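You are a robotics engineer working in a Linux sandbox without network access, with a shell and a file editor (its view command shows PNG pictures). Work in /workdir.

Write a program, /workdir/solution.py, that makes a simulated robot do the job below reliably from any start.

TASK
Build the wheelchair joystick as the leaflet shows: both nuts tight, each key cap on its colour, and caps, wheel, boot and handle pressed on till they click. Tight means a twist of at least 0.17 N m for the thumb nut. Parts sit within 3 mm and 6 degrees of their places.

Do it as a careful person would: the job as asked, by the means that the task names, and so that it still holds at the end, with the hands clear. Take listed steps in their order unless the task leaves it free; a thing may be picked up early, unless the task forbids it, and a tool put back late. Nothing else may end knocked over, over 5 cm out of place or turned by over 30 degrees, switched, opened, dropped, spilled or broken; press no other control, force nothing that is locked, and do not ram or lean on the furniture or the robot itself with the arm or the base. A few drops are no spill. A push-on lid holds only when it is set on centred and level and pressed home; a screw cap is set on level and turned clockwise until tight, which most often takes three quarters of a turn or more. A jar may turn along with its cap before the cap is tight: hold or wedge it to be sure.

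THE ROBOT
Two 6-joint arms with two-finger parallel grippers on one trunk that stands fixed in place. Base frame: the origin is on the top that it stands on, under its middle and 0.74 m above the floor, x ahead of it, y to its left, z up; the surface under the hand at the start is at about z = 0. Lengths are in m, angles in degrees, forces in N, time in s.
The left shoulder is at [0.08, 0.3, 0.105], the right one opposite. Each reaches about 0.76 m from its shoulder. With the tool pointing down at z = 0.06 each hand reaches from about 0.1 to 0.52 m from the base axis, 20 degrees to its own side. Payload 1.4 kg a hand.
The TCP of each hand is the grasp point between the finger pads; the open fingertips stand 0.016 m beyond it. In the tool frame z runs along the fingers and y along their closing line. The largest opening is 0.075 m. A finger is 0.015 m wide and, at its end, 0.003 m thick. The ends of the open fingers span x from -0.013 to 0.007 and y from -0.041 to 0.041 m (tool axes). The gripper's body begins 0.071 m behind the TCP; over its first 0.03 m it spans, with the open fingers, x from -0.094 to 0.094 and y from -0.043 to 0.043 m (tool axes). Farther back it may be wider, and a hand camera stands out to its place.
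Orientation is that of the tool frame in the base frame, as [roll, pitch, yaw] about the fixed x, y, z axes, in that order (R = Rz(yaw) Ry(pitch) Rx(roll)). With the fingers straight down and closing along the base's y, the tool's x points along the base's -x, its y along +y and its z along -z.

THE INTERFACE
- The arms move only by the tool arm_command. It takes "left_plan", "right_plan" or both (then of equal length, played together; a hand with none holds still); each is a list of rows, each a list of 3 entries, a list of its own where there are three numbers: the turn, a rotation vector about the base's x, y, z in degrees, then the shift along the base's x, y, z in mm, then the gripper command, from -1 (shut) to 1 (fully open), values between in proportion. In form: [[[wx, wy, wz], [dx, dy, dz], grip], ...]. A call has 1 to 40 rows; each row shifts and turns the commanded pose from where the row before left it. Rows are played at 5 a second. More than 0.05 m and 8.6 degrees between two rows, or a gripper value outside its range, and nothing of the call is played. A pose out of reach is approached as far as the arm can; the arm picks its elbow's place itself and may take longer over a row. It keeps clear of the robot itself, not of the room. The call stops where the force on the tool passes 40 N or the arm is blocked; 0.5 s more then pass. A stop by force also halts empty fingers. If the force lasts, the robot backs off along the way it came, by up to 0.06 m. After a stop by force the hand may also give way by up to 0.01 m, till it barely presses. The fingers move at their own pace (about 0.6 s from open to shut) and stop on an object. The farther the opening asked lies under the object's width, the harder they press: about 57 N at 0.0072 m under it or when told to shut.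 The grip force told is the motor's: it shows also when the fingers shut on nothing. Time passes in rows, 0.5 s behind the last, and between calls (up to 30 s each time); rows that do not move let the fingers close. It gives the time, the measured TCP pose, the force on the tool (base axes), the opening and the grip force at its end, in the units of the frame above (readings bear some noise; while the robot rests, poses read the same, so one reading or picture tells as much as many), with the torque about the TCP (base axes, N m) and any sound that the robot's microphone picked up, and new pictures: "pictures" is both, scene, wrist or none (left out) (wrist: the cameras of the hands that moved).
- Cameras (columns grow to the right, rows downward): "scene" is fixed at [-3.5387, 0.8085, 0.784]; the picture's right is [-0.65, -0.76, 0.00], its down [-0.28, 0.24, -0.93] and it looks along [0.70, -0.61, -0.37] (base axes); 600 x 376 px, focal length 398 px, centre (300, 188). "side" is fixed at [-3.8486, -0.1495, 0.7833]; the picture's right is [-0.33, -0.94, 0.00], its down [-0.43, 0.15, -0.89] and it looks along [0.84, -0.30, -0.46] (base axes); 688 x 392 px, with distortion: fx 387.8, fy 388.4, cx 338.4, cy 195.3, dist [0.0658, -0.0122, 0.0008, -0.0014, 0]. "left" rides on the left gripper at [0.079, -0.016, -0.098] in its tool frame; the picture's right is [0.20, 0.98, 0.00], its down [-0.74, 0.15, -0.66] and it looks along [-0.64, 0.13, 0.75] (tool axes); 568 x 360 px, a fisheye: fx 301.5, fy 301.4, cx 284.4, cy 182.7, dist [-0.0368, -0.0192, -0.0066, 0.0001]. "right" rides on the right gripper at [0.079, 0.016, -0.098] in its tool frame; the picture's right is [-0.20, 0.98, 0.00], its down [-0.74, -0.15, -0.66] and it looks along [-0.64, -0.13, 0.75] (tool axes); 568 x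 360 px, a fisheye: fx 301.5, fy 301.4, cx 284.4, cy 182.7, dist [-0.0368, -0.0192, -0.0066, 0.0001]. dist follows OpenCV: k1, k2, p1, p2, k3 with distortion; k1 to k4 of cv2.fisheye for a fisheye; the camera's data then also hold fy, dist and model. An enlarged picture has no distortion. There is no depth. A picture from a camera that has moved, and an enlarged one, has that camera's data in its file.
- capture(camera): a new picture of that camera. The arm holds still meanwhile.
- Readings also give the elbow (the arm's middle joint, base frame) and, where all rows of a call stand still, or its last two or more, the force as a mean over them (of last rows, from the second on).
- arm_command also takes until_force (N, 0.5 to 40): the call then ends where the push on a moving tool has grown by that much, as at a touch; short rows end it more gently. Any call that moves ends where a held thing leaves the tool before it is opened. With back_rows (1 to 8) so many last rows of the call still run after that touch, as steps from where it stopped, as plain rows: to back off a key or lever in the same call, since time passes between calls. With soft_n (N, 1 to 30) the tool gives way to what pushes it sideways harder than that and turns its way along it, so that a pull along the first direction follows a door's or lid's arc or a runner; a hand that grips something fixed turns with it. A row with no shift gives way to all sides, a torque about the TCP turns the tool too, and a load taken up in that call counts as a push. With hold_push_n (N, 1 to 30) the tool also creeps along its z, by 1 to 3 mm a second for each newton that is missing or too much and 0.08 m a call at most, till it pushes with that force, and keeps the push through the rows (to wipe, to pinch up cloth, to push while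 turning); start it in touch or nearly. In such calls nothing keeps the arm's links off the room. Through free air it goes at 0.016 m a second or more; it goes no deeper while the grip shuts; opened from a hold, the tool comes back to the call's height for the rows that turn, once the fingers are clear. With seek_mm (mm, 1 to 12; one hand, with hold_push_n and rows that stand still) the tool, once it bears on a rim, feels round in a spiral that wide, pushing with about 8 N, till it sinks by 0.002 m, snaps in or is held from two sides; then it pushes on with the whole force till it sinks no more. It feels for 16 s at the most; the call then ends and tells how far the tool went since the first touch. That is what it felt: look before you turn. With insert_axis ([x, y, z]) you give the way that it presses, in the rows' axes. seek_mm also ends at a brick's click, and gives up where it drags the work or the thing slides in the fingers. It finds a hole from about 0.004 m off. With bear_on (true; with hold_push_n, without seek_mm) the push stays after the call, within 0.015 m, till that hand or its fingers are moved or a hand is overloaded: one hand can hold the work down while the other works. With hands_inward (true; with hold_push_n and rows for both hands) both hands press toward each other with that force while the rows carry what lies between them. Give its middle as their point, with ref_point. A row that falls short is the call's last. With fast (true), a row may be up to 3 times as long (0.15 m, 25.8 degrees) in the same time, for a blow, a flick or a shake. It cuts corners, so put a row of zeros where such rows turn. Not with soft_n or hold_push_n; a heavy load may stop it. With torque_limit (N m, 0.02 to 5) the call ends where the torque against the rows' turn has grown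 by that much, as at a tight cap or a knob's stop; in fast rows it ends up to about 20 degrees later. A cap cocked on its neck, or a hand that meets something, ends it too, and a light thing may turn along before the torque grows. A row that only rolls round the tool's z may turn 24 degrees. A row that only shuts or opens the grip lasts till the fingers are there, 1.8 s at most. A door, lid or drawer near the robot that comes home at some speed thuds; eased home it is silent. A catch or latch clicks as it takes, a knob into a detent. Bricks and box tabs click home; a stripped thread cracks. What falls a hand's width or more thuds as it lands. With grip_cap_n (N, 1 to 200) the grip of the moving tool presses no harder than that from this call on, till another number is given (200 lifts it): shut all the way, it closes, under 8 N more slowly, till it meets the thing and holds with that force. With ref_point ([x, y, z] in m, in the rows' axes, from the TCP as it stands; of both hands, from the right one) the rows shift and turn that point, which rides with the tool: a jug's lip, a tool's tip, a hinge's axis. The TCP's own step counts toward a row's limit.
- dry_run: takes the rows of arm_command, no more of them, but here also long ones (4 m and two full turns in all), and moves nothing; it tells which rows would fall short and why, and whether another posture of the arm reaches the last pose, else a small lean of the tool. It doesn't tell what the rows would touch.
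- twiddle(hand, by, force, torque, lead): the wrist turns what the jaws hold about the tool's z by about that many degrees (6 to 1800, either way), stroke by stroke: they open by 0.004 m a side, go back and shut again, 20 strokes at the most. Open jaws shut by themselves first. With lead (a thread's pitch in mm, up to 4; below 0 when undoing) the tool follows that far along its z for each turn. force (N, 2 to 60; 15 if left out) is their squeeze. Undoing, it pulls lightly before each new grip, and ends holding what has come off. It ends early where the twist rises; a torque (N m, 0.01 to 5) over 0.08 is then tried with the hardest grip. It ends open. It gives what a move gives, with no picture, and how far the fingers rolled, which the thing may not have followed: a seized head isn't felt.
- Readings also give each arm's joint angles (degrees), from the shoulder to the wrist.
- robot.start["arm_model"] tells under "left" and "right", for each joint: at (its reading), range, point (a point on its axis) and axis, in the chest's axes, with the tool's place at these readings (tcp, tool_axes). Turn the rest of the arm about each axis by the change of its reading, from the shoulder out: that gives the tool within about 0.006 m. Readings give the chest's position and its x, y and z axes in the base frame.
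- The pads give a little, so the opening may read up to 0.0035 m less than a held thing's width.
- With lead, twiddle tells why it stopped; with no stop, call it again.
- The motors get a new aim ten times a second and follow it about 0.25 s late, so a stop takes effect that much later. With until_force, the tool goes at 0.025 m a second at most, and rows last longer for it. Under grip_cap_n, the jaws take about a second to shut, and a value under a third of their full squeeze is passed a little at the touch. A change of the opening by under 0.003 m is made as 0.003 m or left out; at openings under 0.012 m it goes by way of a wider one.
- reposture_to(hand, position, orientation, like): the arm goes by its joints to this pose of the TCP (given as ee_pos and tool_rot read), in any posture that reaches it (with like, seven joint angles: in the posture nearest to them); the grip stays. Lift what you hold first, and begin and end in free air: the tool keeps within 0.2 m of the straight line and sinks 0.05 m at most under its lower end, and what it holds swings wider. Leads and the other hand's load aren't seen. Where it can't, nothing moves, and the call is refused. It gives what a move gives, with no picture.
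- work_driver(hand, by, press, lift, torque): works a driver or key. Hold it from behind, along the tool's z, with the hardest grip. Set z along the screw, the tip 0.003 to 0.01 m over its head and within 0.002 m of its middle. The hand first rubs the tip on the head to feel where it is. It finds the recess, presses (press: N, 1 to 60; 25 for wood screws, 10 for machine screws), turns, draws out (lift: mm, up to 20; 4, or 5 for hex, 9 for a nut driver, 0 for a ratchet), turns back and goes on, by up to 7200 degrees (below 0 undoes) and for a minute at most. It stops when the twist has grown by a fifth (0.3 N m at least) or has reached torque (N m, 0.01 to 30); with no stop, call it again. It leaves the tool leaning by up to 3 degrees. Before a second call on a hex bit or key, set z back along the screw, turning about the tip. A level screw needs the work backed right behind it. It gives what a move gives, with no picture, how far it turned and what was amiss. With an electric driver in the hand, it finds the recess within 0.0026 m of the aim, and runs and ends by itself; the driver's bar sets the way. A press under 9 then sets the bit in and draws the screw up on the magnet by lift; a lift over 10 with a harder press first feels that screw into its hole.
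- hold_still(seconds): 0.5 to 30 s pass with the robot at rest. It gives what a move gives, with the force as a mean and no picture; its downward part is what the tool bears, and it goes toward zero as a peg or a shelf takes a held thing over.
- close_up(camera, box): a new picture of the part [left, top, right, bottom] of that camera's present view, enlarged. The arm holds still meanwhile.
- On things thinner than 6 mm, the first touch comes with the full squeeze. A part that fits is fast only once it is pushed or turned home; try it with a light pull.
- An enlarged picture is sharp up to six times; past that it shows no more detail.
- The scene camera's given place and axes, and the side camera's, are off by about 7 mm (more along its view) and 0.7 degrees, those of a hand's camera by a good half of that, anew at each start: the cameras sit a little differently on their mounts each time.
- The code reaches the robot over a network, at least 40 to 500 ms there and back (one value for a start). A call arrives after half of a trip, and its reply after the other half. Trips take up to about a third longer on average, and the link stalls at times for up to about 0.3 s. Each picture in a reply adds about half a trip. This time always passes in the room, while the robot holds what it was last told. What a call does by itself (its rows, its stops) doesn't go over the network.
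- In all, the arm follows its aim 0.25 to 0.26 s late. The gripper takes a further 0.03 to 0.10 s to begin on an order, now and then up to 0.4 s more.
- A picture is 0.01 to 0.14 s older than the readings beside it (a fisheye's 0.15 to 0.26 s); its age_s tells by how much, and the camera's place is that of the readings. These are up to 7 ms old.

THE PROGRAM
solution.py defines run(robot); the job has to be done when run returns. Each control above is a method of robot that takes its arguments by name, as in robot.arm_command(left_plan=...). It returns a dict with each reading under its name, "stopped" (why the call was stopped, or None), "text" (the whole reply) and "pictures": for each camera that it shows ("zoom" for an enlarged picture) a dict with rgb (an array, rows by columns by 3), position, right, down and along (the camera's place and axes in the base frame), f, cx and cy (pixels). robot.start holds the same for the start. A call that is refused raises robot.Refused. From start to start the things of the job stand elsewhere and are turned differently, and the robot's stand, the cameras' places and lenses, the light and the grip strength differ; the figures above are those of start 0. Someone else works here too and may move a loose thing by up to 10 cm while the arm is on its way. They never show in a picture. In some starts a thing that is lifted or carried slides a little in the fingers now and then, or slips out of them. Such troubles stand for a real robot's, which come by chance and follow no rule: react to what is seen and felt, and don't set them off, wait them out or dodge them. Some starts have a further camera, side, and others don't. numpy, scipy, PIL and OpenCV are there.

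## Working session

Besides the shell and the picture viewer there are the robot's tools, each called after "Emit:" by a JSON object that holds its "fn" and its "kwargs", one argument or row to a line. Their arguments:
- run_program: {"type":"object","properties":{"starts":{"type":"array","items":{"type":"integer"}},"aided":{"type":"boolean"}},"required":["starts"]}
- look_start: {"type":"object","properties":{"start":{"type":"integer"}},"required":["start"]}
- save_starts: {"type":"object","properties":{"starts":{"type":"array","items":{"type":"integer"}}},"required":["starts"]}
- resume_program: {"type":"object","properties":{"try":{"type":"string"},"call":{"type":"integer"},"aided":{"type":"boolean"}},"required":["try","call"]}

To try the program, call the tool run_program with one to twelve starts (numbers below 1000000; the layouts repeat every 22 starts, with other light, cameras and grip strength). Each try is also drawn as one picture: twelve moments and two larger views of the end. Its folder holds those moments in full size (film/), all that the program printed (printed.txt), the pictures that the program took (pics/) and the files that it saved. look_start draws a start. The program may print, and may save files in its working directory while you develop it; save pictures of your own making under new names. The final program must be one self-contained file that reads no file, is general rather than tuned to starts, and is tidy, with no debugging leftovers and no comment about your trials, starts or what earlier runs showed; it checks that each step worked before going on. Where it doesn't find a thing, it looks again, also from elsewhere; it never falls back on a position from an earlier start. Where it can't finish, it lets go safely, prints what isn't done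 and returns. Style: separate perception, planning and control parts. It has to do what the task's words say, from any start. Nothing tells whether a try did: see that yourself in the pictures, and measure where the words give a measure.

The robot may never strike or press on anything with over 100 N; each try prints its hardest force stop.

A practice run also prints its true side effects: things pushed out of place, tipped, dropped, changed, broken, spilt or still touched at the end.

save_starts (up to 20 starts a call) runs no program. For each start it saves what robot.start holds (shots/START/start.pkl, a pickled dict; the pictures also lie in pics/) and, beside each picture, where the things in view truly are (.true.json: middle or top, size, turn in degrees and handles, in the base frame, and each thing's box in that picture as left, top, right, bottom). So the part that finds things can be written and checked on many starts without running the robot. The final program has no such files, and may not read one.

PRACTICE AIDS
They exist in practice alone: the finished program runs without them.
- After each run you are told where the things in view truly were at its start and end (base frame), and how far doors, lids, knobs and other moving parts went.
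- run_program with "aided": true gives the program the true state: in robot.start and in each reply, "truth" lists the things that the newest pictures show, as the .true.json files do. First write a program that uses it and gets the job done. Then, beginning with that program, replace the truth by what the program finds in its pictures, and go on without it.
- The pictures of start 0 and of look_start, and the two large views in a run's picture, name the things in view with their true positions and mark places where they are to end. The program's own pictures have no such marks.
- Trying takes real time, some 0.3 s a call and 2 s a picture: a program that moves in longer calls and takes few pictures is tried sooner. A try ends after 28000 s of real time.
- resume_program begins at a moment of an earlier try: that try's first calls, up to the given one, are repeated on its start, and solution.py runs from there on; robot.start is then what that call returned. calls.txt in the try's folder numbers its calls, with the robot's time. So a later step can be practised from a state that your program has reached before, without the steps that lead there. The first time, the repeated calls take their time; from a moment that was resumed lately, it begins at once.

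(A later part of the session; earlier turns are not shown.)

View /tmp/lay.png

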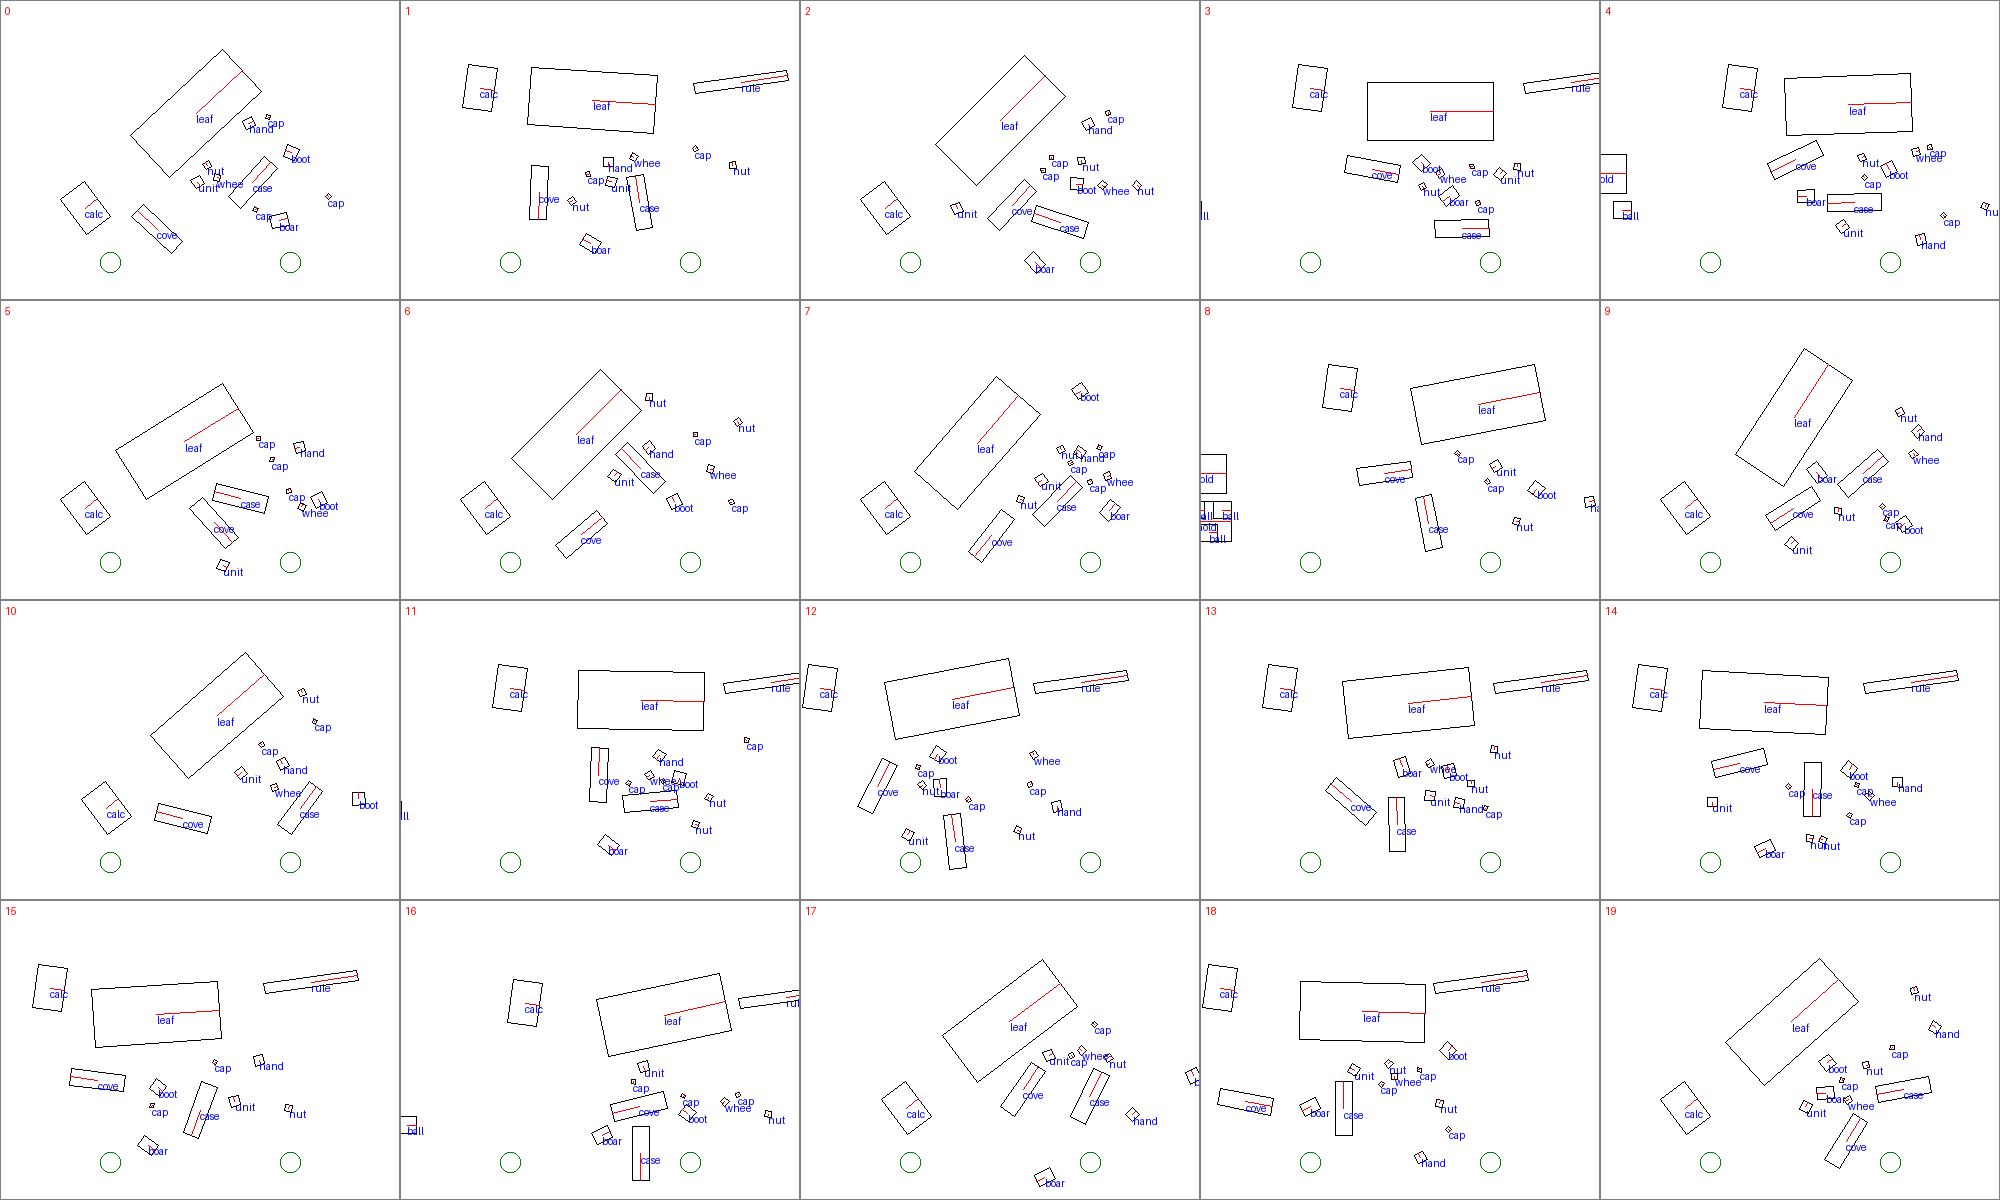

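```bash
cd /workdir; mkdir -p dev; cat > dev/lib0.py <<'E'
import numpy as np, cv2, pickle, time, os
from scipy.spatial.transform import Rotation as Rot
def rpy(r): return Rot.from_euler('xyz', r, degrees=True).as_matrix()
def Rz(a): return Rot.from_euler('z', a, degrees=True).as_matrix()
def Ry(a): return Rot.from_euler('y', a, degrees=True).as_matrix()
def Rx(a): return Rot.from_euler('x', a, degrees=True).as_matrix()
DOWN=np.array([[-1.,0,0],[0,1,0],[0,0,-1]])
class B:
    def __init__(s,robot):
        s.r=robot; s.last=robot.start; s.g={'left':1,'right':1}
    def pose(s,h): return np.array(s.last[h+'_ee_pos']), rpy(s.last[h+'_tool_rot'])
    def rows(s,dp,dR,g,step=0.04,ang=8):
        w=Rot.from_matrix(dR).as_rotvec(degrees=True)
        n=int(max(1,np.ceil(np.linalg.norm(dp)/step),np.ceil(np.linalg.norm(w)/ang)))
        return [[list(map(float,w/n)),list(map(float,dp*1000/n)),float(g)] for _ in range(n)]
    def cmd(s,h,rows,**k):
        s.last=s.r.arm_command(**{h+'_plan':rows},**k); return s.last
    def goto(s,h,p,R,g=None,step=0.04,**k):
        if g is not None: s.g[h]=g
        p0,R0=s.pose(h)
        return s.cmd(h,s.rows(np.array(p)-p0,R@R0.T,s.g[h],step),**k)
    def show(s,h,tag=''):
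        l=s.last
        print(tag,'t',l['clock'],'p',l[h+'_ee_pos'],'r',l[h+'_tool_rot'],'F',l[h+'_force'],'T',l[h+'_wrist_torque'],'w',l[h+'_width'],'gf',l[h+'_grasp_force'],'q',l[h+'_joint angles'],'stop',l['stopped'])
E
cat > solution.py <<'E'
exec(open('/workdir/dev/lib0.py').read()) if __import__('os').path.exists('/workdir/dev/lib0.py') else print('no lib')
def run(robot):
    import os
    print(os.getcwd(), os.listdir('.'))
    b=B(robot)
    print([m for m in dir(robot) if not m.startswith('_')])
    print(robot.start.get('truth'))
    h='right'
    b.goto(h,[0.30,-0.25,0.22],DOWN); b.show(h); print(b.last['text'])
    b.cmd(h,[[[0,0,0],[0,0,0],1]]); b.show(h)
    b.cmd(h,[[[0,0,0],[0,0,0],1]]); b.show(h)
    b.goto(h,[0.33,0.0,0.25],Rz(10)@Ry(-45)@DOWN,pictures='wrist'); b.show(h); print(b.last['text'])
    for box in ([140,0,300,110],[280,0,440,110],[140,90,300,200],[280,90,440,200]):
        r=robot.close_up(camera='right',box=box); print(r['text']); print({k:(v.shape if k=='rgb' else v) for k,v in r['pictures']['zoom'].items()})
E
```

```text
(no output)
```

Emit:
{"fn": "run_program", "kwargs": {
  "starts": [1],
  "aided": true
}}

```text
start 1: the program ran to its end; ended at 8 s after 8 calls; force stops 0; side effects: none; picture: runs/003_start1/film.png
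truly, at the start (base frame, m): joystick case middle [0.259, -0.133, 0.028], turned 10.0 degrees; stick unit middle [0.327, -0.038, 0.043], turned 76.0 degrees; circuit board middle [0.121, 0.031, 0.01], turned 59.0 degrees; joystick cover middle [0.291, 0.203, 0.01], turned 178.0 degrees; thumb nut middle [0.264, 0.093, 0.007], turned 131.0 degrees; thumb nut middle [0.382, -0.442, 0.007], turned 5.0 degrees; key cap middle [0.437, -0.317, 0.006], turned -53.0 degrees; key cap middle [0.353, 0.04, 0.006], turned 94.0 degrees; speed wheel middle [0.409, -0.112, 0.008], turned 61.0 degrees; stick handle middle [0.393, -0.028, 0.014], turned -179.0 degrees; calculator middle [0.64, 0.4, 0.01], turned -98.0 degrees; joystick leaflet middle [0.599, 0.025, 0.133], turned -94.0 degrees; ruler middle [0.66, -0.47, 0.002], turned -82.0 degrees
truly, at the end (base frame, m): joystick case middle [0.259, -0.133, 0.028], turned 10.0 degrees; stick unit middle [0.327, -0.038, 0.043], turned 76.0 degrees; circuit board middle [0.121, 0.031, 0.01], turned 59.0 degrees; joystick cover middle [0.291, 0.203, 0.01], turned 178.0 degrees; thumb nut middle [0.264, 0.093, 0.007], turned 131.0 degrees; key cap middle [0.437, -0.317, 0.006], turned -53.0 degrees; key cap middle [0.353, 0.04, 0.006], turned 94.0 degrees; speed wheel middle [0.409, -0.112, 0.008], turned 61.0 degrees; stick handle middle [0.393, -0.028, 0.014], turned -179.0 degrees; calculator middle [0.64, 0.4, 0.01], turned -98.0 degrees; joystick leaflet middle [0.599, 0.025, 0.133], turned -94.0 degrees
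], [0.0, 1.0, 0.0], [0.0, 0.0, 1.0]]
 t 2.4 p [0.3498, -0.2733, 0.1678] r [179.8, -0.4, 180.0] F [1.6, -0.6, 0.4] T [0.03, 0.02, 0.02] w 0.075 gf 0.0 q [4.5, 15.1, 0.0, 77.8, 87.6, 89.8, 4.5] stop None
 t 3.3 p [0.3498, -0.2733, 0.1678] r [179.8, -0.4, 180.0] F [0.8, 0.0, 0.5] T [0.04, 0.01, -0.01] w 0.075 gf 0.1 q [4.5, 15.1, 0.0, 77.8, 87.6, 89.8, 4.5] stop None
 t 5.7 p [0.3286, -0.0008, 0.2492] r [-179.9, 44.6, -170.1] F [0.7, 1.0, 0.0] T [0.01, 0.03, 0.03] w 0.075 gf 0.1 q [57.1, 9.6, 0.0, 72.1, 64.5, 121.1, 37.6] stop None
clock: 5.7
left_ee_pos: [0.3969, 0.2969, 0.1126]
left_tool_rot: [-179.7, -1.3, 180.0]
left_force: [1.0, -1.1, -0.3]
left_wrist_torque: [-0.01, 0.01, 0.03]
left_width: 0.075
left_grasp_force: 0.1
left_joint angles: [0.3, 25.6, 0.0, 76.1, 79.5, 89.7, 0.3]
left_elbow: [0.194, 0.2988, 0.3431]
right_ee_pos: [0.3286, -0.0008, 0.2492]
right_tool_rot: [-179.9, 44.6, -170.1]
right_force: [0.7, 1.0, 0.0]
right_wrist_torque: [0.01, 0.03, 0.03]
right_width: 0.075
right_grasp_force: 0.1
right_joint angles: [57.1, 9.6, 0.0, 72.1, 64.5, 121.1, 37.6]
right_elbow: [0.0951, -0.246, 0.3649]
right joints allow a turn about the tool's z of: [80.0, -160.0]
chest position: [0.0001, 0.0001, 0.105]
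chest axes: [[1.0, 0.0, 0.0], [0.0, 1.0, 0.0], [0.0, 0.0, 1.0]]
2.70 times; it has an f, cx and cy of its own
{'position': array([ 0.2032, -0.0068,  0.2628]), 'right': array([-0.0241,  0.9896,  0.1418]), 'down': array([ 0.0906, -0.1391,  0.9861]), 'along': array([ 0.9956,  0.0365, -0.0863]), 'f': 814.4, 'cx': 518.5, 'cy': 712.7, 'age_s': 0.196, 'rgb': (568, 568, 3)}
2.62 times; it has an f, cx and cy of its own
{'position': array([ 0.2032, -0.0068,  0.2628]), 'right': array([-0.0241,  0.9896,  0.1418]), 'down': array([ 0.0906, -0.1391,  0.9861]), 'along': array([ 0.9956,  0.0365, -0.0863]), 'f': 788.8, 'cx': 13.3, 'cy': 706.9, 'age_s': 0.198, 'rgb': (568, 568, 3)}
3.13 times; it has an f, cx and cy of its own
{'position': array([ 0.2032, -0.0068,  0.2628]), 'right': array([-0.0241,  0.9896,  0.1418]), 'down': array([ 0.0906, -0.1391,  0.9861]), 'along': array([ 0.9956,  0.0365, -0.0863]), 'f': 943.2, 'cx': 517.2, 'cy': 420.2, 'age_s': 0.193, 'rgb': (568, 568, 3)}
3.05 times; it has an f, cx and cy of its own
{'position': array([ 0.2032, -0.0068,  0.2628]), 'right': array([-0.0241,  0.9896,  0.1418]), 'down': array([ 0.0906, -0.1391,  0.9861]), 'along': array([ 0.9956,  0.0365, -0.0863]), 'f': 920.6, 'cx': 13.8, 'cy': 419.3, 'age_s': 0.201, 'rgb': (568, 568, 3)}
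```

```bash
cd /workdir; ls -R runs/003_start1; head -c 6000 runs/003_start1/printed.txt; cat runs/003_start1/calls.txt
```

```text
runs/003_start1:
calls.txt
film
film.png
pics
printed.txt
solution.py

runs/003_start1/film:
00_0s.png
01_0s.png
02_0s.png
03_6s.png
04_6s.png
05_6s.png
06_6s.png
07_6s.png
08_6s.png
09_8s.png
10_8s.png
11_8s.png

runs/003_start1/pics:
000_left.json
000_left.png
000_right.json
000_right.png
000_scene.json
000_scene.png
000_side.json
000_side.png
004_right.json
004_right.png
006_zoom.json
006_zoom.png
007_zoom.json
007_zoom.png
008_zoom.json
008_zoom.png
009_zoom.json
009_zoom.png
/workdir/runs/003_start1 ['.link', 'solution.py', 'printed.txt', 'pics']
['Refused', 'start']
[{'name': 'joystick case', 'centre': [0.259, -0.133, 0.028], 'size': [0.18, 0.056, 0.055], 'yaw': 10.0, 'tilt': 0, 'foot_top_z': [0.0, 0.055]}, {'name': 'stick unit', 'centre': [0.327, -0.038, 0.043], 'size': [0.032, 0.032, 0.086], 'yaw': 76.0, 'tilt': 0, 'foot_top_z': [0.0, 0.086]}, {'name': 'circuit board', 'centre': [0.121, 0.031, 0.01], 'size': [0.058, 0.042, 0.02], 'yaw': 59.0, 'tilt': 0, 'foot_top_z': [0.0, 0.02]}, {'name': 'joystick cover', 'centre': [0.291, 0.203, 0.01], 'size': [0.18, 0.056, 0.019], 'yaw': 178.0, 'tilt': 0, 'foot_top_z': [0.0, 0.019]}, {'name': 'thumb nut', 'centre': [0.264, 0.093, 0.007], 'size': [0.021, 0.022, 0.013], 'yaw': 131.0, 'tilt': 0, 'foot_top_z': [0.0, 0.013]}, {'name': 'thumb nut', 'centre': [0.382, -0.442, 0.007], 'size': [0.021, 0.022, 0.013], 'yaw': 5.0, 'tilt': 0, 'foot_top_z': [0.0, 0.013]}, {'name': 'key cap', 'centre': [0.437, -0.317, 0.006], 'size': [0.014, 0.014, 0.012], 'yaw': -53.0, 'tilt': 0, 'foot_top_z': [0.0, 0.012]}, {'name': 'key cap', 'centre': [0.353, 0.04, 0.006], 'size': [0.014, 0.014, 0.012], 'yaw': 94.0, 'tilt':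 0, 'foot_top_z': [0.0, 0.012]}, {'name': 'speed wheel', 'centre': [0.409, -0.112, 0.008], 'size': [0.022, 0.022, 0.016], 'yaw': 61.0, 'tilt': 0, 'foot_top_z': [0.0, 0.017]}, {'name': 'stick handle', 'centre': [0.393, -0.028, 0.014], 'size': [0.032, 0.032, 0.05], 'yaw': -179.0, 'tilt': 79, 'foot_top_z': [-0.006, 0.035]}, {'name': 'calculator', 'centre': [0.64, 0.4, 0.01], 'size': [0.1, 0.145, 0.02], 'yaw': -98.0, 'tilt': 0, 'foot_top_z': [0.0, 0.02]}, {'name': 'joystick leaflet', 'centre': [0.599, 0.025, 0.133], 'size': [0.42, 0.193, 0.265], 'yaw': -94.0, 'tilt': 0, 'foot_top_z': [0.0, 0.265]}, {'name': 'ruler', 'centre': [0.66, -0.47, 0.002], 'size': [0.312, 0.034, 0.003], 'yaw': -82.0, 'tilt': 0, 'foot_top_z': [0.0, 0.003]}]
 t 1.3 p [0.3498, -0.2733, 0.1678] r [179.8, -0.4, 180.0] F [0.5, -0.2, 0.0] T [0.0, -0.03, 0.0] w 0.075 gf 0.0 q [4.5, 15.1, 0.0, 77.8, 87.6, 89.8, 4.5] stop None
clock: 1.3
left_ee_pos: [0.3969, 0.2966, 0.1126]
left_tool_rot: [-179.7, -1.3, 179.9]
left_force: [-0.3, 0.1, 0.1]
left_wrist_torque: [0.01, -0.02, -0.01]
left_width: 0.075
left_grasp_force: 0.1
left_joint angles: [0.4, 25.6, 0.0, 76.1, 79.5, 89.7, 0.3]
left_elbow: [0.194, 0.2988, 0.3431]
right_ee_pos: [0.3498, -0.2733, 0.1678]
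right_tool_rot: [179.8, -0.4, 180.0]
right_force: [0.5, -0.2, 0.0]
right_wrist_torque: [0.0, -0.03, 0.0]
right_width: 0.075
right_grasp_force: 0.0
right_joint angles: [4.5, 15.1, 0.0, 77.8, 87.6, 89.8, 4.5]
right_elbow: [0.1479, -0.293, 0.36]
right hand out of reach, approached as far as the arm can: row 3 (row 3: joint 4 at its end (1 is at the shoulder); short by 0.038 m and 0.0 degrees)
right joints allow a turn about the tool's z of: [120.0, -130.0]
chest position: [0.0001, 0.0001, 0.105]
chest axes: [[1.0, 0.0, 0.0], [0.0, 1.0, 0.0], [0.0, 0.0, 1.0]]
 t 2.4 p [0.3498, -0.2733, 0.1678] r [179.8, -0.4, 180.0] F [1.6, -0.6, 0.4] T [0.03, 0.02, 0.02] w 0.075 gf 0.0 q [4.5, 15.1, 0.0, 77.8, 87.6, 89.8, 4.5] stop None
 t 3.3 p [0.3498, -0.2733, 0.1678] r [179.8, -0.4, 180.0] F [0.8, 0.0, 0.5] T [0.04, 0.01, -0.01] w 0.075 gf 0.1 q [4.5, 15.1, 0.0, 77.8, 87.6, 89.8, 4.5] stop None
 t 5.7 p [0.3286, -0.0008, 0.2492] r [-179.9, 44.6, -170.1] F [0.7, 1.0, 0.0] T [0.01, 0.03, 0.03] w 0.075 gf 0.1 q [57.1, 9.6, 0.0, 72.1, 64.5, 121.1, 37.6] stop None
clock: 5.7
left_ee_pos: [0.3969, 0.2969, 0.1126]
left_tool_rot: [-179.7, -1.3, 180.0]
left_force: [1.0, -1.1, -0.3]
left_wrist_torque: [-0.01, 0.01, 0.03]
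left_width: 0.075
left_grasp_force: 0.1
left_joint angles: [0.3, 25.6, 0.0, 76.1, 79.5, 89.7, 0.3]
left_elbow: [0.194, 0.2988, 0.3431]
right_ee_pos: [0.3286, -0.0008, 0.2492]
right_tool_rot: [-179.9, 44.6, -170.1]
right_force: [0.7, 1.0, 0.0]
right_wrist_torque: [0.01, 0.03, 0.03]
right_width: 0.075
right_grasp_force: 0.1
right_joint angles: [57.1, 9.6, 0.0, 72.1, 64.5, 121.1, 37.6]
right_elbow: [0.0951, -0.246, 0.3649]
right joints allow a turn about the tool's z of: [80.0, -160.0]
chest position: [0.0001, 0.0001, 0.105]
chest axes: [[1.0, 0.0, 0.0], [0.0, 1.0, 0.0], [0.0, 0.0, 1.0]]
2.70 times; it has an f, cx and cy of its own
{'position': array([ 0.2032, -0.0068,  0.2628]), 'right': array([-0.0241,  0.9896,  0.1418]), 'down': array([ 0.0906, -0.1391,  0.9861]), 'along': array([ 0.9956,  0.0365, -0.0863]), 'f': 814.4, 'cx': 518.5, 'cy': 712.7, 'age_s': 0.196, 'rgb': (568, 568, 3)}
2.62 times; it has an f, cx and cy of its own
{'position': array([ 0.2032, -0.0068,  0.2628]), 'right': array([-0.0241,  0.9896,  0.1418]), 'down': array([ 0.0906, -0.1391,  0.9861]), 'along': array([ 0.9956,  0.0365, -0.0863]), 'f': 788.8, 'cx': 13.3, 'cy': 706.9, 'age_s': 0.198, 'rgb': (568, 568, 3)}
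3.13 times; it has an f, cx and cy of its own
{'position': array([ 0.2032, -0.0068,  0.2628]), 'right': array([-0.0241,  0.9896,  0.1418]), 'down': array([ 0.0906, -0.1391,  0.9861]), 'along': array([ 0.9956,  0.0365, -0.0863]), 'f': 943.2, 'cx': 517.2, 'cy': 420.2, 'age_s': 0.193, 'rgb': (568, 568, 3)}
3.05 times; it has an f, cx and cy of its own
{'position': array([ 0.2032, -0.0068,  0.2628]), 'right': array([-0.0241,  0.9896,  0.1418]), 'down': array([ 0.0906, -0.1391,  0.9861]), 'along': array([ 0.9956,  0.0365, -0.0863]), 'f': 920.6, 'cx': 13.8, 'cy': 419.3, 'age_s': 0.201, 'rgb': (568, 568, 3)}
1 1.3 s arm_command
2 2.4 s arm_command
3 3.3 s arm_command
4 5.7 s arm_command
5 6.1 s close_up
6 6.5 s close_up
7 7.0 s close_up
8 7.4 s close_up
```

View /workdir/runs/003_start1/film.png

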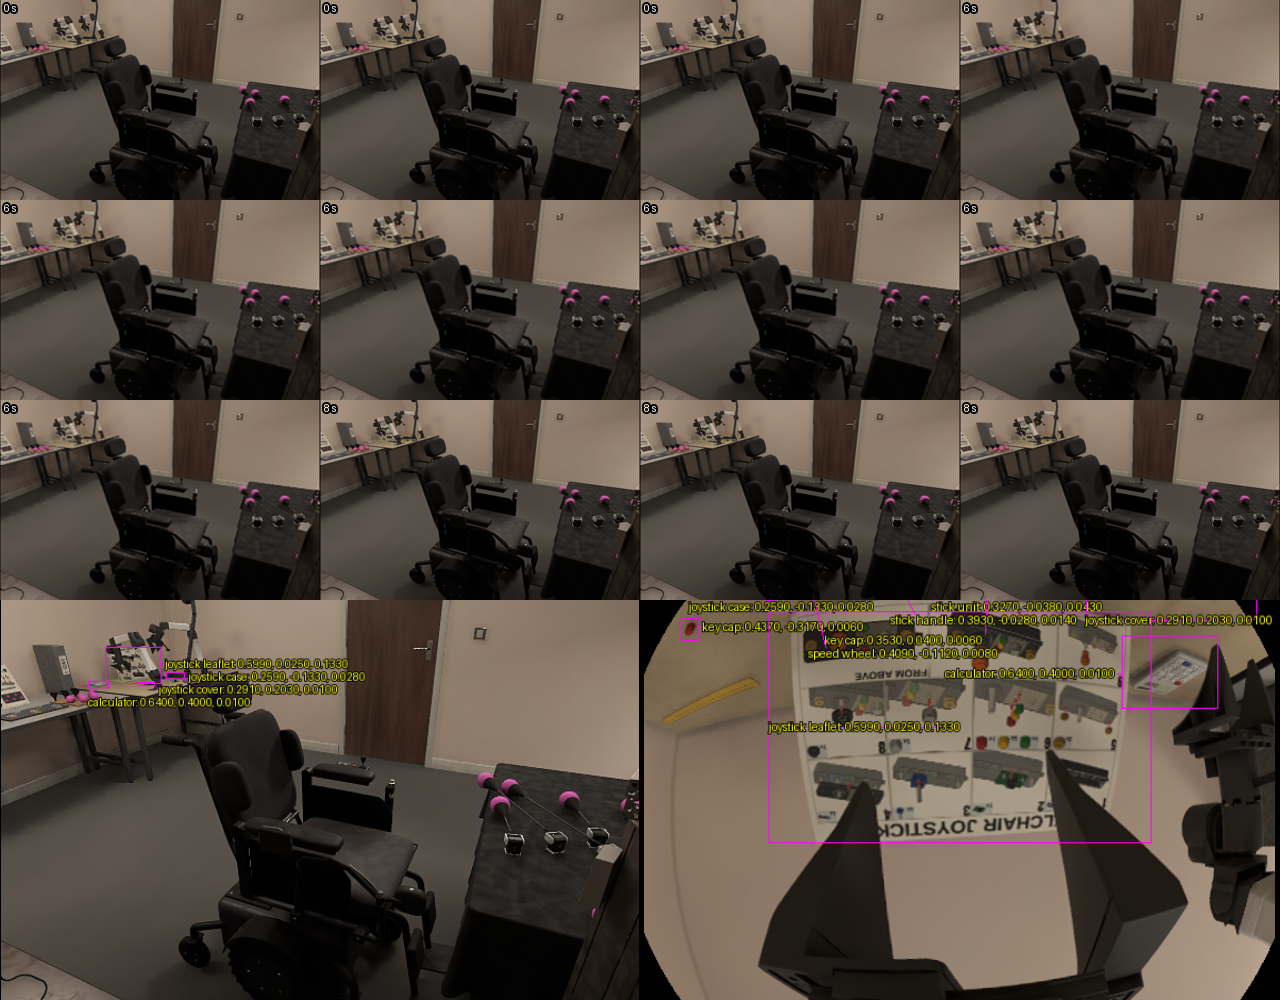

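```bash
cd /workdir; python3 -c "
from PIL import Image
W=Image.new('RGB',(1136,1136))
for i,n in enumerate([6,7,8,9]):
    W.paste(Image.open(f'runs/003_start1/pics/00{n}_zoom.png'),((i%2)*568,(i//2)*568))
W.rotate(180).save('/tmp/a.png')"
```

```text
(no output)
```

View /tmp/a.png

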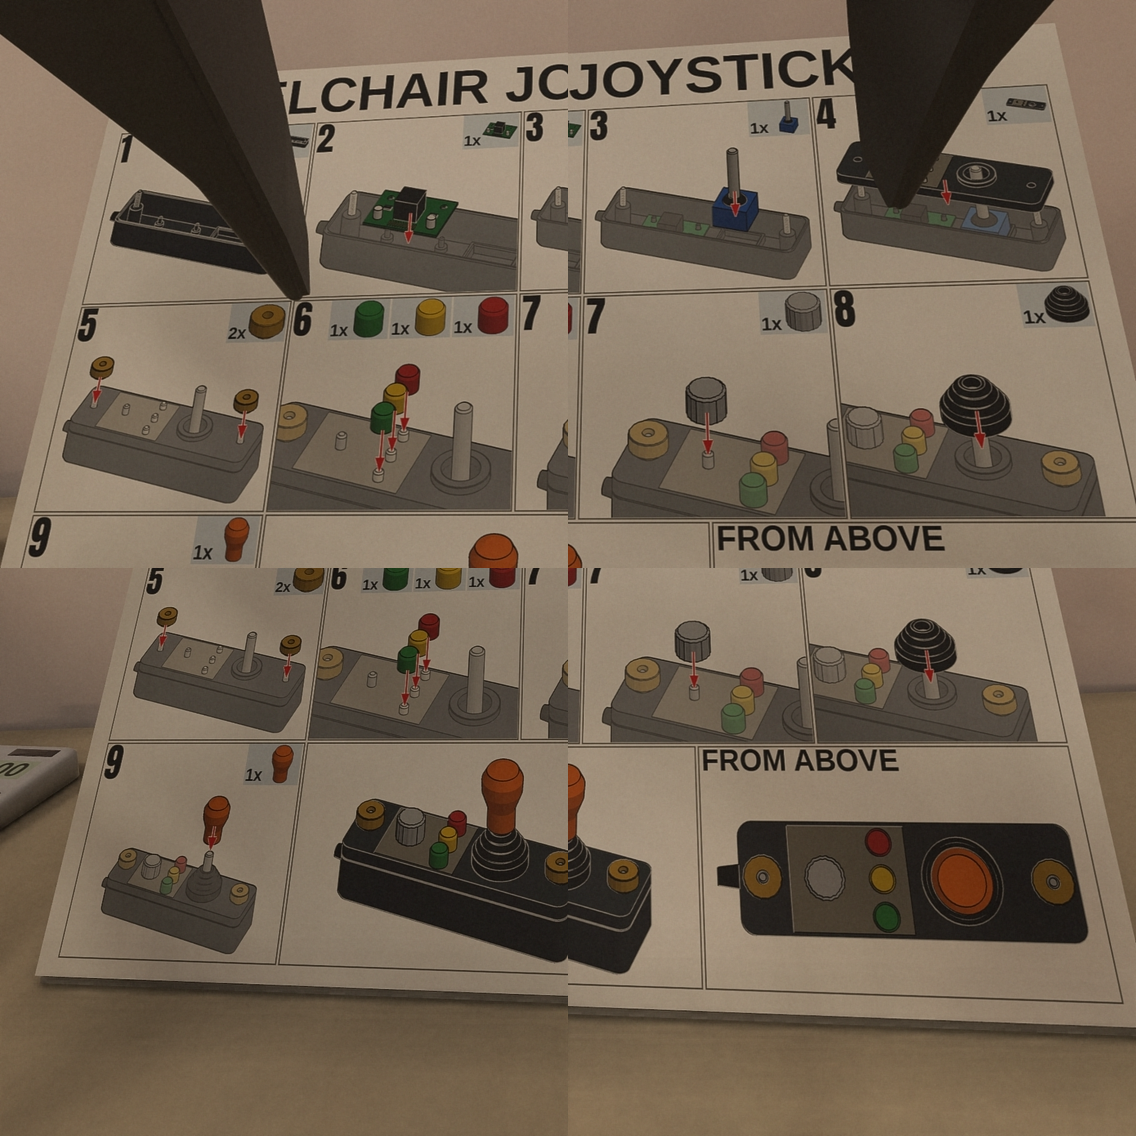

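```bash
cd /workdir; cat >> dev/lib0.py <<'E'

class Kin:
    IDX=[0,1,3,4,5,6]
    def __init__(s,m,chest):
        I=s.IDX
        s.at=np.radians(np.array(m['at'])[I]); s.lim=np.radians(np.array(m['range'])[I])
        s.pt=np.array(m['point'])[I]+chest; s.ax=np.array(m['axis'])[I]; s.ax/=np.linalg.norm(s.ax,axis=1)[:,None]
        s.p=np.array(m['tcp'])+chest; u,_,v=np.linalg.svd(np.array(m['tool_axes']).T); s.R=u@v
    def fk(s,q,jac=False):
        R=np.eye(3); t=np.zeros(3); A=[];P=[]
        for i in range(6):
            A.append(R@s.ax[i]); P.append(R@s.pt[i]+t)
            Ri=cv2.Rodrigues(s.ax[i]*(q[i]-s.at[i]))[0]
            t=R@(s.pt[i]-Ri@s.pt[i])+t; R=R@Ri
        p=R@s.p+t; Rt=R@s.R
        if not jac: return p,Rt
        A=np.array(A);P=np.array(P)
        return p,Rt,np.vstack([np.cross(A,p-P).T,A.T]),P
    def ik(s,p,R,q=None):
        q=s.at.copy() if q is None else q.copy()
        for it in range(60):
            p0,R0,J,_=s.fk(q,True)
            e=np.r_[p-p0,0.2*Rot.from_matrix(R@R0.T).as_rotvec()]
            if np.linalg.norm(e)<2e-5: return q,True
            J[3:]*=0.2
            d=np.linalg.solve(J.T@J+1e-5*np.eye(6),J.T@e); d*=min(1,0.5/np.abs(d).max())
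            q=np.clip(q+d,s.lim[:,0],s.lim[:,1])
        return q,False
def camaxes(p): return np.array([p['right'],p['down'],p['along']]).T
def project(p,X):
    c=(np.atleast_2d(X)-p['position'])@camaxes(p)
    if p.get('model')=='fisheye':
        r=np.hypot(c[:,0],c[:,1]); th=np.arctan2(r,c[:,2]); k=p['dist']
        d=th*(1+k[0]*th**2+k[1]*th**4+k[2]*th**6+k[3]*th**8)/np.maximum(r,1e-9)
        return np.c_[p['f']*c[:,0]*d+p['cx'],p['fy']*c[:,1]*d+p['cy']]
    return np.c_[p['f']*c[:,0]/c[:,2]+p['cx'],p['f']*c[:,1]/c[:,2]+p['cy']]
E
cat > /tmp/r.py <<'E'
exec(open('/workdir/dev/lib0.py').read())
d=pickle.load(open('shots/0/start.pkl','rb'))
k=Kin(d['arm_model']['right'],np.array(d['chest position']))
print(k.fk(np.radians([57.1, 9.6, 72.1, 64.5, 121.1, 37.6])))
for yaw in (0,90):
  print('yaw',yaw)
  for z in (0.005,0.03,0.06,0.09,0.12,0.15,0.18,0.21):
    print(z,''.join('#' if k.ik(np.array([0.06+r,-0.3,z]),Rz(yaw)@DOWN)[1] else '.' for r in np.arange(0.0,0.6,0.02)))
for tilt in (10,20,30):
  print('tilt',tilt)
  for z in (0.005,0.06,0.12,0.15,0.18,0.21,0.25):
    print(z,''.join('#' if k.ik(np.array([0.06+r,-0.3,z]),Ry(-tilt)@DOWN)[1] else '.' for r in np.arange(0.0,0.7,0.02)))
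E
python3 /tmp/r.py
```

```text
(array([ 0.32843995, -0.00078451,  0.24920601]), array([[-7.01009788e-01, -1.70399034e-01,  6.92495088e-01],
       [-1.21584257e-01,  9.85375012e-01,  1.19387411e-01],
       [-7.02710855e-01, -5.04756576e-04, -7.11475368e-01]]))
yaw 0
0.005 ########################......
0.03 ########################......
0.06 .######################.......
0.09 ..####################........
0.12 ...#################..........
0.15 ......############............
0.18 ..............................
0.21 ..............................
yaw 90
0.005 ##########################....
0.03 ##########################....
0.06 .########################.....
0.09 ...#####################......
0.12 .....#################........
0.15 .......#############..........
0.18 ..............................
0.21 ..............................
tilt 10
0.005 ##########################.........
0.06 .########################..........
0.12 ...####################............
0.15 ....##################.............
0.18 ......##############...............
0.21 ..........######...................
0.25 ...................................
tilt 20
0.005 .###########################.......
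0.06 .##########################........
0.12 ...#######################.........
0.15 ....#####################..........
0.18 .....###################...........
0.21 ......################.............
0.25 ...........#######.................
tilt 30
0.005 ...############################....
0.06 ..############################.....
0.12 ..##########################.......
0.15 ...########################........
0.18 ....######################.........
0.21 .....####################..........
0.25 .......################............
```

```bash
cd /workdir; cat > solution.py <<'E'
exec(open('/workdir/dev/lib0.py').read())
def run(robot):
    b=B(robot); st=robot.start
    K={h:Kin(st['arm_model'][h],np.array(st['chest position'])) for h in ('left','right')}
    T={}
    for o in st['truth']: T.setdefault(o['name'],o)
    log=[]
    for name,h,z in [('joystick case','right',0.125),('stick unit','right',0.125),('circuit board','right',0.11),('thumb nut','right',0.11),('speed wheel','right',0.11),('rubber boot','right',0.11),('stick handle','right',0.11),('key cap','right',0.11),('joystick cover','left',0.11)]:
        o=T[name]; c=np.array(o['centre']); sh=np.array([0.06,0.3 if h=='left' else -0.3])
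        az=np.degrees(np.arctan2(*(c[:2]-sh)[::-1]))
        for dy in ((-90,0,90) if name in('joystick case','stick unit','circuit board','joystick cover') else (0,)):
            R=Rz(az+dy)@DOWN
            p=np.r_[c[:2],z]-R[:,0]*0.0
            if name=='stick unit': p+=R[:,0]*0.06
            if name in('stick handle','key cap'): p+=R[:,0]*0.1
            if not K[h].ik(p,R)[1]: print('no',name,dy); continue
            p0,R0=b.pose(h)
            if abs(Rot.from_matrix(R@R0.T).as_rotvec(degrees=True)[2])>100: b.goto(h,(p+p0)/2*[1,1,0]+[0,0,0.125],Rz(az)@DOWN)
            b.goto(h,p*[1,1,0]+[0,0,0.125],R)
            r=b.goto(h,p,R,pictures='wrist'); b.show(h,f'{name} {dy} {p.round(4)}')
            pic=r['pictures'][h]; log.append((name,dy,r))
            sz=np.array(o['size']); pts=np.array([c+Rz(o['yaw'])@(sz*[i,j,k]/2) for i in(-1,1) for j in(-1,1) for k in(-1,1)])
            uv=project(pic,pts); lo=uv.min(0)-20; hi=uv.max(0)+20
            lo=np.clip(lo,0,[560,350]); hi=np.clip(hi,10,[568,360])
            z2=robot.close_up(camera=h,box=[int(lo[0]),int(lo[1]),int(hi[0]),int(hi[1])]); log.append((name,dy,z2))
    pickle.dump(log,open('log.pkl','wb'))
E
```

```text
(no output)
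```

Emit:
{"fn": "run_program", "kwargs": {
  "starts": [0],
  "aided": true
}}

```text
start 0: the program ran to its end; ended at 74 s after 51 calls; force stops 0; side effects: none; picture: runs/004_start0/film.png
truly, at the start (base frame, m): joystick case middle [0.325, -0.176, 0.028], turned -42.0 degrees; stick unit middle [0.326, 0.008, 0.043], turned -148.0 degrees; circuit board middle [0.197, -0.264, 0.01], turned -77.0 degrees; joystick cover middle [0.17, 0.143, 0.01], turned 47.0 degrees; thumb nut middle [0.382, -0.024, 0.007], turned 34.0 degrees; key cap middle [0.542, -0.228, 0.006], turned -103.0 degrees; key cap middle [0.278, -0.427, 0.006], turned 45.0 degrees; key cap middle [0.234, -0.186, 0.006], turned -28.0 degrees; speed wheel middle [0.341, -0.057, 0.008], turned -101.0 degrees; rubber boot middle [0.424, -0.304, 0.013], turned 68.0 degrees; stick handle middle [0.522, -0.163, 0.014], turned -64.0 degrees; calculator middle [0.24, 0.382, 0.01], turned -53.0 degrees; joystick leaflet middle [0.555, 0.013, 0.133], turned -47.0 degrees
truly, at the end (base frame, m): joystick case middle [0.325, -0.176, 0.028], turned -42.0 degrees; stick unit middle [0.326, 0.008, 0.043], turned -148.0 degrees; joystick cover middle [0.17, 0.143, 0.01], turned 47.0 degrees; thumb nut middle [0.382, -0.024, 0.007], turned 34.0 degrees; key cap middle [0.542, -0.228, 0.006], turned -103.0 degrees; key cap middle [0.278, -0.427, 0.006], turned 45.0 degrees; speed wheel middle [0.341, -0.057, 0.008], turned -101.0 degrees; rubber boot middle [0.424, -0.304, 0.013], turned 68.0 degrees; stick handle middle [0.522, -0.163, 0.014], turned -64.0 degrees; joystick leaflet middle [0.555, 0.013, 0.133], turned -47.0 degrees; calculator middle [0.24, 0.382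, 0.01], turned -53.0 degrees; ruler middle [0.87, -0.219, 0.002], turned -37.0 degrees

stick unit 0 [ 0.2868 -0.0374  0.125 ] t 23.7 p [0.2876, -0.0366, 0.1237] r [179.9, 0.0, -130.8] F [1.8, 1.7, 0.8] T [-0.01, -0.05, 0.0] w 0.075 gf 0.1 q [49.1, 27.3, 0.0, 70.9, 81.8, 89.9, 0.0] stop None
stick unit 90 [ 0.3714 -0.0312  0.125 ] t 28.3 p [0.3712, -0.0315, 0.127] r [-179.7, 0.2, -40.8] F [-1.0, -0.6, 0.1] T [-0.02, 0.0, 0.03] w 0.075 gf 0.0 q [46.8, 31.1, 0.0, 64.4, 84.2, 89.8, -92.3] stop None
circuit board -90 [ 0.197 -0.264  0.11 ] t 36.6 p [0.1961, -0.2641, 0.1118] r [180.0, 0.1, 104.4] F [0.7, 1.0, 1.4] T [0.02, 0.02, 0.02] w 0.075 gf 0.1 q [-2.6, -28.3, 0.0, 128.7, 79.5, 90.1, 73.0] stop None
circuit board 0 [ 0.197 -0.264  0.11 ] t 41.1 p [0.1974, -0.2641, 0.1117] r [-179.7, 0.0, -165.2] F [1.0, 0.3, 0.8] T [-0.01, 0.07, -0.06] w 0.075 gf 0.1 q [14.9, -19.0, 0.0, 123.4, 75.7, 90.3, 0.2] stop None
circuit board 90 [ 0.197 -0.264  0.11 ] t 45.6 p [0.1964, -0.2642, 0.1106] r [179.7, 0.2, -75.0] F [0.2, 0.6, 0.8] T [-0.03, -0.02, -0.04] w 0.075 gf 0.1 q [31.8, -27.9, 0.0, 128.8, 79.4, 89.7, -73.2] stop None
no thumb nut 0
speed wheel 0 [ 0.341 -0.057  0.11 ] t 49.5 p [0.3413, -0.0577, 0.1098] r [180.0, -0.4, -139.4] F [-0.9, -1.5, -0.4] T [-0.01, -0.04, 0.03] w 0.075 gf 0.0 q [40.7, 33.5, 0.0, 64.7, 82.2, 90.0, 0.1] stop None
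rubber boot 0 [ 0.424 -0.304  0.11 ] t 52.9 p [0.4239, -0.3036, 0.1115] r [-179.9, 0.0, 179.4] F [3.8, 0.1, 2.7] T [-0.01, 0.08, 0.0] w 0.075 gf 0.0 q [-0.5, 31.1, 0.0, 67.9, 81.0, 90.1, 0.1] stop None
stick handle 0 [ 0.4261 -0.1914  0.11  ] t 55.5 p [0.4194, -0.1933, 0.1075] r [-180.0, -2.2, -163.3] F [2.6, 1.0, 0.3] T [-0.02, -0.04, -0.04] w 0.075 gf 0.0 q [16.5, 36.6, 0.0, 60.6, 85.0, 90.0, -0.1] stop None
key cap 0 [ 0.4431 -0.2428  0.11  ] t 58.0 p [0.4444, -0.242, 0.1105] r [-180.0, -0.4, -171.5] F [-5.6, 0.3, -2.2] T [0.03, -0.15, 0.03] w 0.075 gf 0.0 q [8.5, 38.7, 0.0, 56.0, 85.7, 90.0, 0.0] stop None
joystick cover -90 [0.17  0.143 0.11 ] t 64.5 p [0.169, 0.1431, 0.1109] r [-179.9, -0.2, 34.8] F [1.4, -0.5, 1.5] T [0.05, 0.04, 0.01] w 0.075 gf 0.0 q [68.4, -16.6, 0.0, 122.0, 74.8, 90.2, -76.9] stop None
joystick cover 0 [0.17  0.143 0.11 ] t 69.0 p [0.17, 0.1421, 0.1116] r [179.9, 0.1, 125.0] F [-1.5, 1.7, -0.9] T [0.0, -0.02, -0.03] w 0.075 gf 0.0 q [55.2, -7.9, 0.0, 114.9, 72.8, 90.1, 0.2] stop None
joystick cover 90 [0.17  0.143 0.11 ] t 73.5 p [0.1689, 0.1438, 0.1104] r [-180.0, 0.2, -144.9] F [2.3, -0.7, 1.6] T [0.0, -0.01, -0.02] w 0.075 gf 0.1 q [42.2, -17.0, 0.0, 122.3, 74.7, 90.2, 77.4] stop None
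```

```bash
cd /workdir; ls runs; ls runs/004*/pics | tr '\n' ' '
```

```text
002_start1
003_start1
004_start0
000_left.json 000_left.png 000_right.json 000_right.png 000_scene.json 000_scene.png 000_side.json 000_side.png 002_right.json 002_right.png 003_zoom.json 003_zoom.png 006_right.json 006_right.png 007_zoom.json 007_zoom.png 009_right.json 009_right.png 011_zoom.json 011_zoom.png 015_right.json 015_right.png 016_zoom.json 016_zoom.png 018_right.json 018_right.png 020_zoom.json 020_zoom.png 022_right.json 022_right.png 023_zoom.json 023_zoom.png 027_right.json 027_right.png 028_zoom.json 028_zoom.png 031_right.json 031_right.png 032_zoom.json 032_zoom.png 034_right.json 034_right.png 036_zoom.json 036_zoom.png 038_right.json 038_right.png 039_zoom.json 039_zoom.png 042_right.json 042_right.png 043_zoom.json 043_zoom.png 045_right.json 045_right.png 046_zoom.json 046_zoom.png 049_right.json 049_right.png 050_zoom.json 050_zoom.png 054_left.json 054_left.png 055_zoom.json 055_zoom.png 057_left.json 057_left.png 059_zoom.json 059_zoom.png 061_left.json 061_left.png 062_zoom.json 062_zoom.png 
```

```bash
cd /workdir; cat > dev/mont.py <<'E'
import sys,glob
from PIL import Image, ImageDraw
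import numpy as np
def mont(files,out='/tmp/a.png',cols=3,w=568,gain=1.0,rot=True):
    ims=[]
    for f in files:
        im=Image.open(f).convert('RGB') if isinstance(f,str) else Image.fromarray(f)
        if gain!=1: im=Image.fromarray((255*(np.asarray(im)/255.)**(1/gain)).astype('uint8'))
        if rot: im=im.rotate(180)
        im=im.resize((w,int(im.height*w/im.width)),Image.LANCZOS)
        if isinstance(f,str): ImageDraw.Draw(im).text((3,3),f.split('/')[-1],fill='yellow')
        ims.append(im)
    h=max(i.height for i in ims); rows=-(-len(ims)//cols)
    W=Image.new('RGB',(cols*w,rows*h))
    for i,im in enumerate(ims): W.paste(im,((i%cols)*w,(i//cols)*h))
    W.save(out)
if __name__=='__main__':
    mont(sys.argv[4:],cols=int(sys.argv[1]),w=int(sys.argv[2]),gain=float(sys.argv[3]))
E
python3 dev/mont.py 3 568 1.6 $(ls runs/004*/pics/*zoom.png | head -9); cp /tmp/a.png /tmp/b.png; python3 dev/mont.py 4 480 1.6 $(ls runs/004*/pics/*zoom.png | tail -7)
```

```text
(no output)
```

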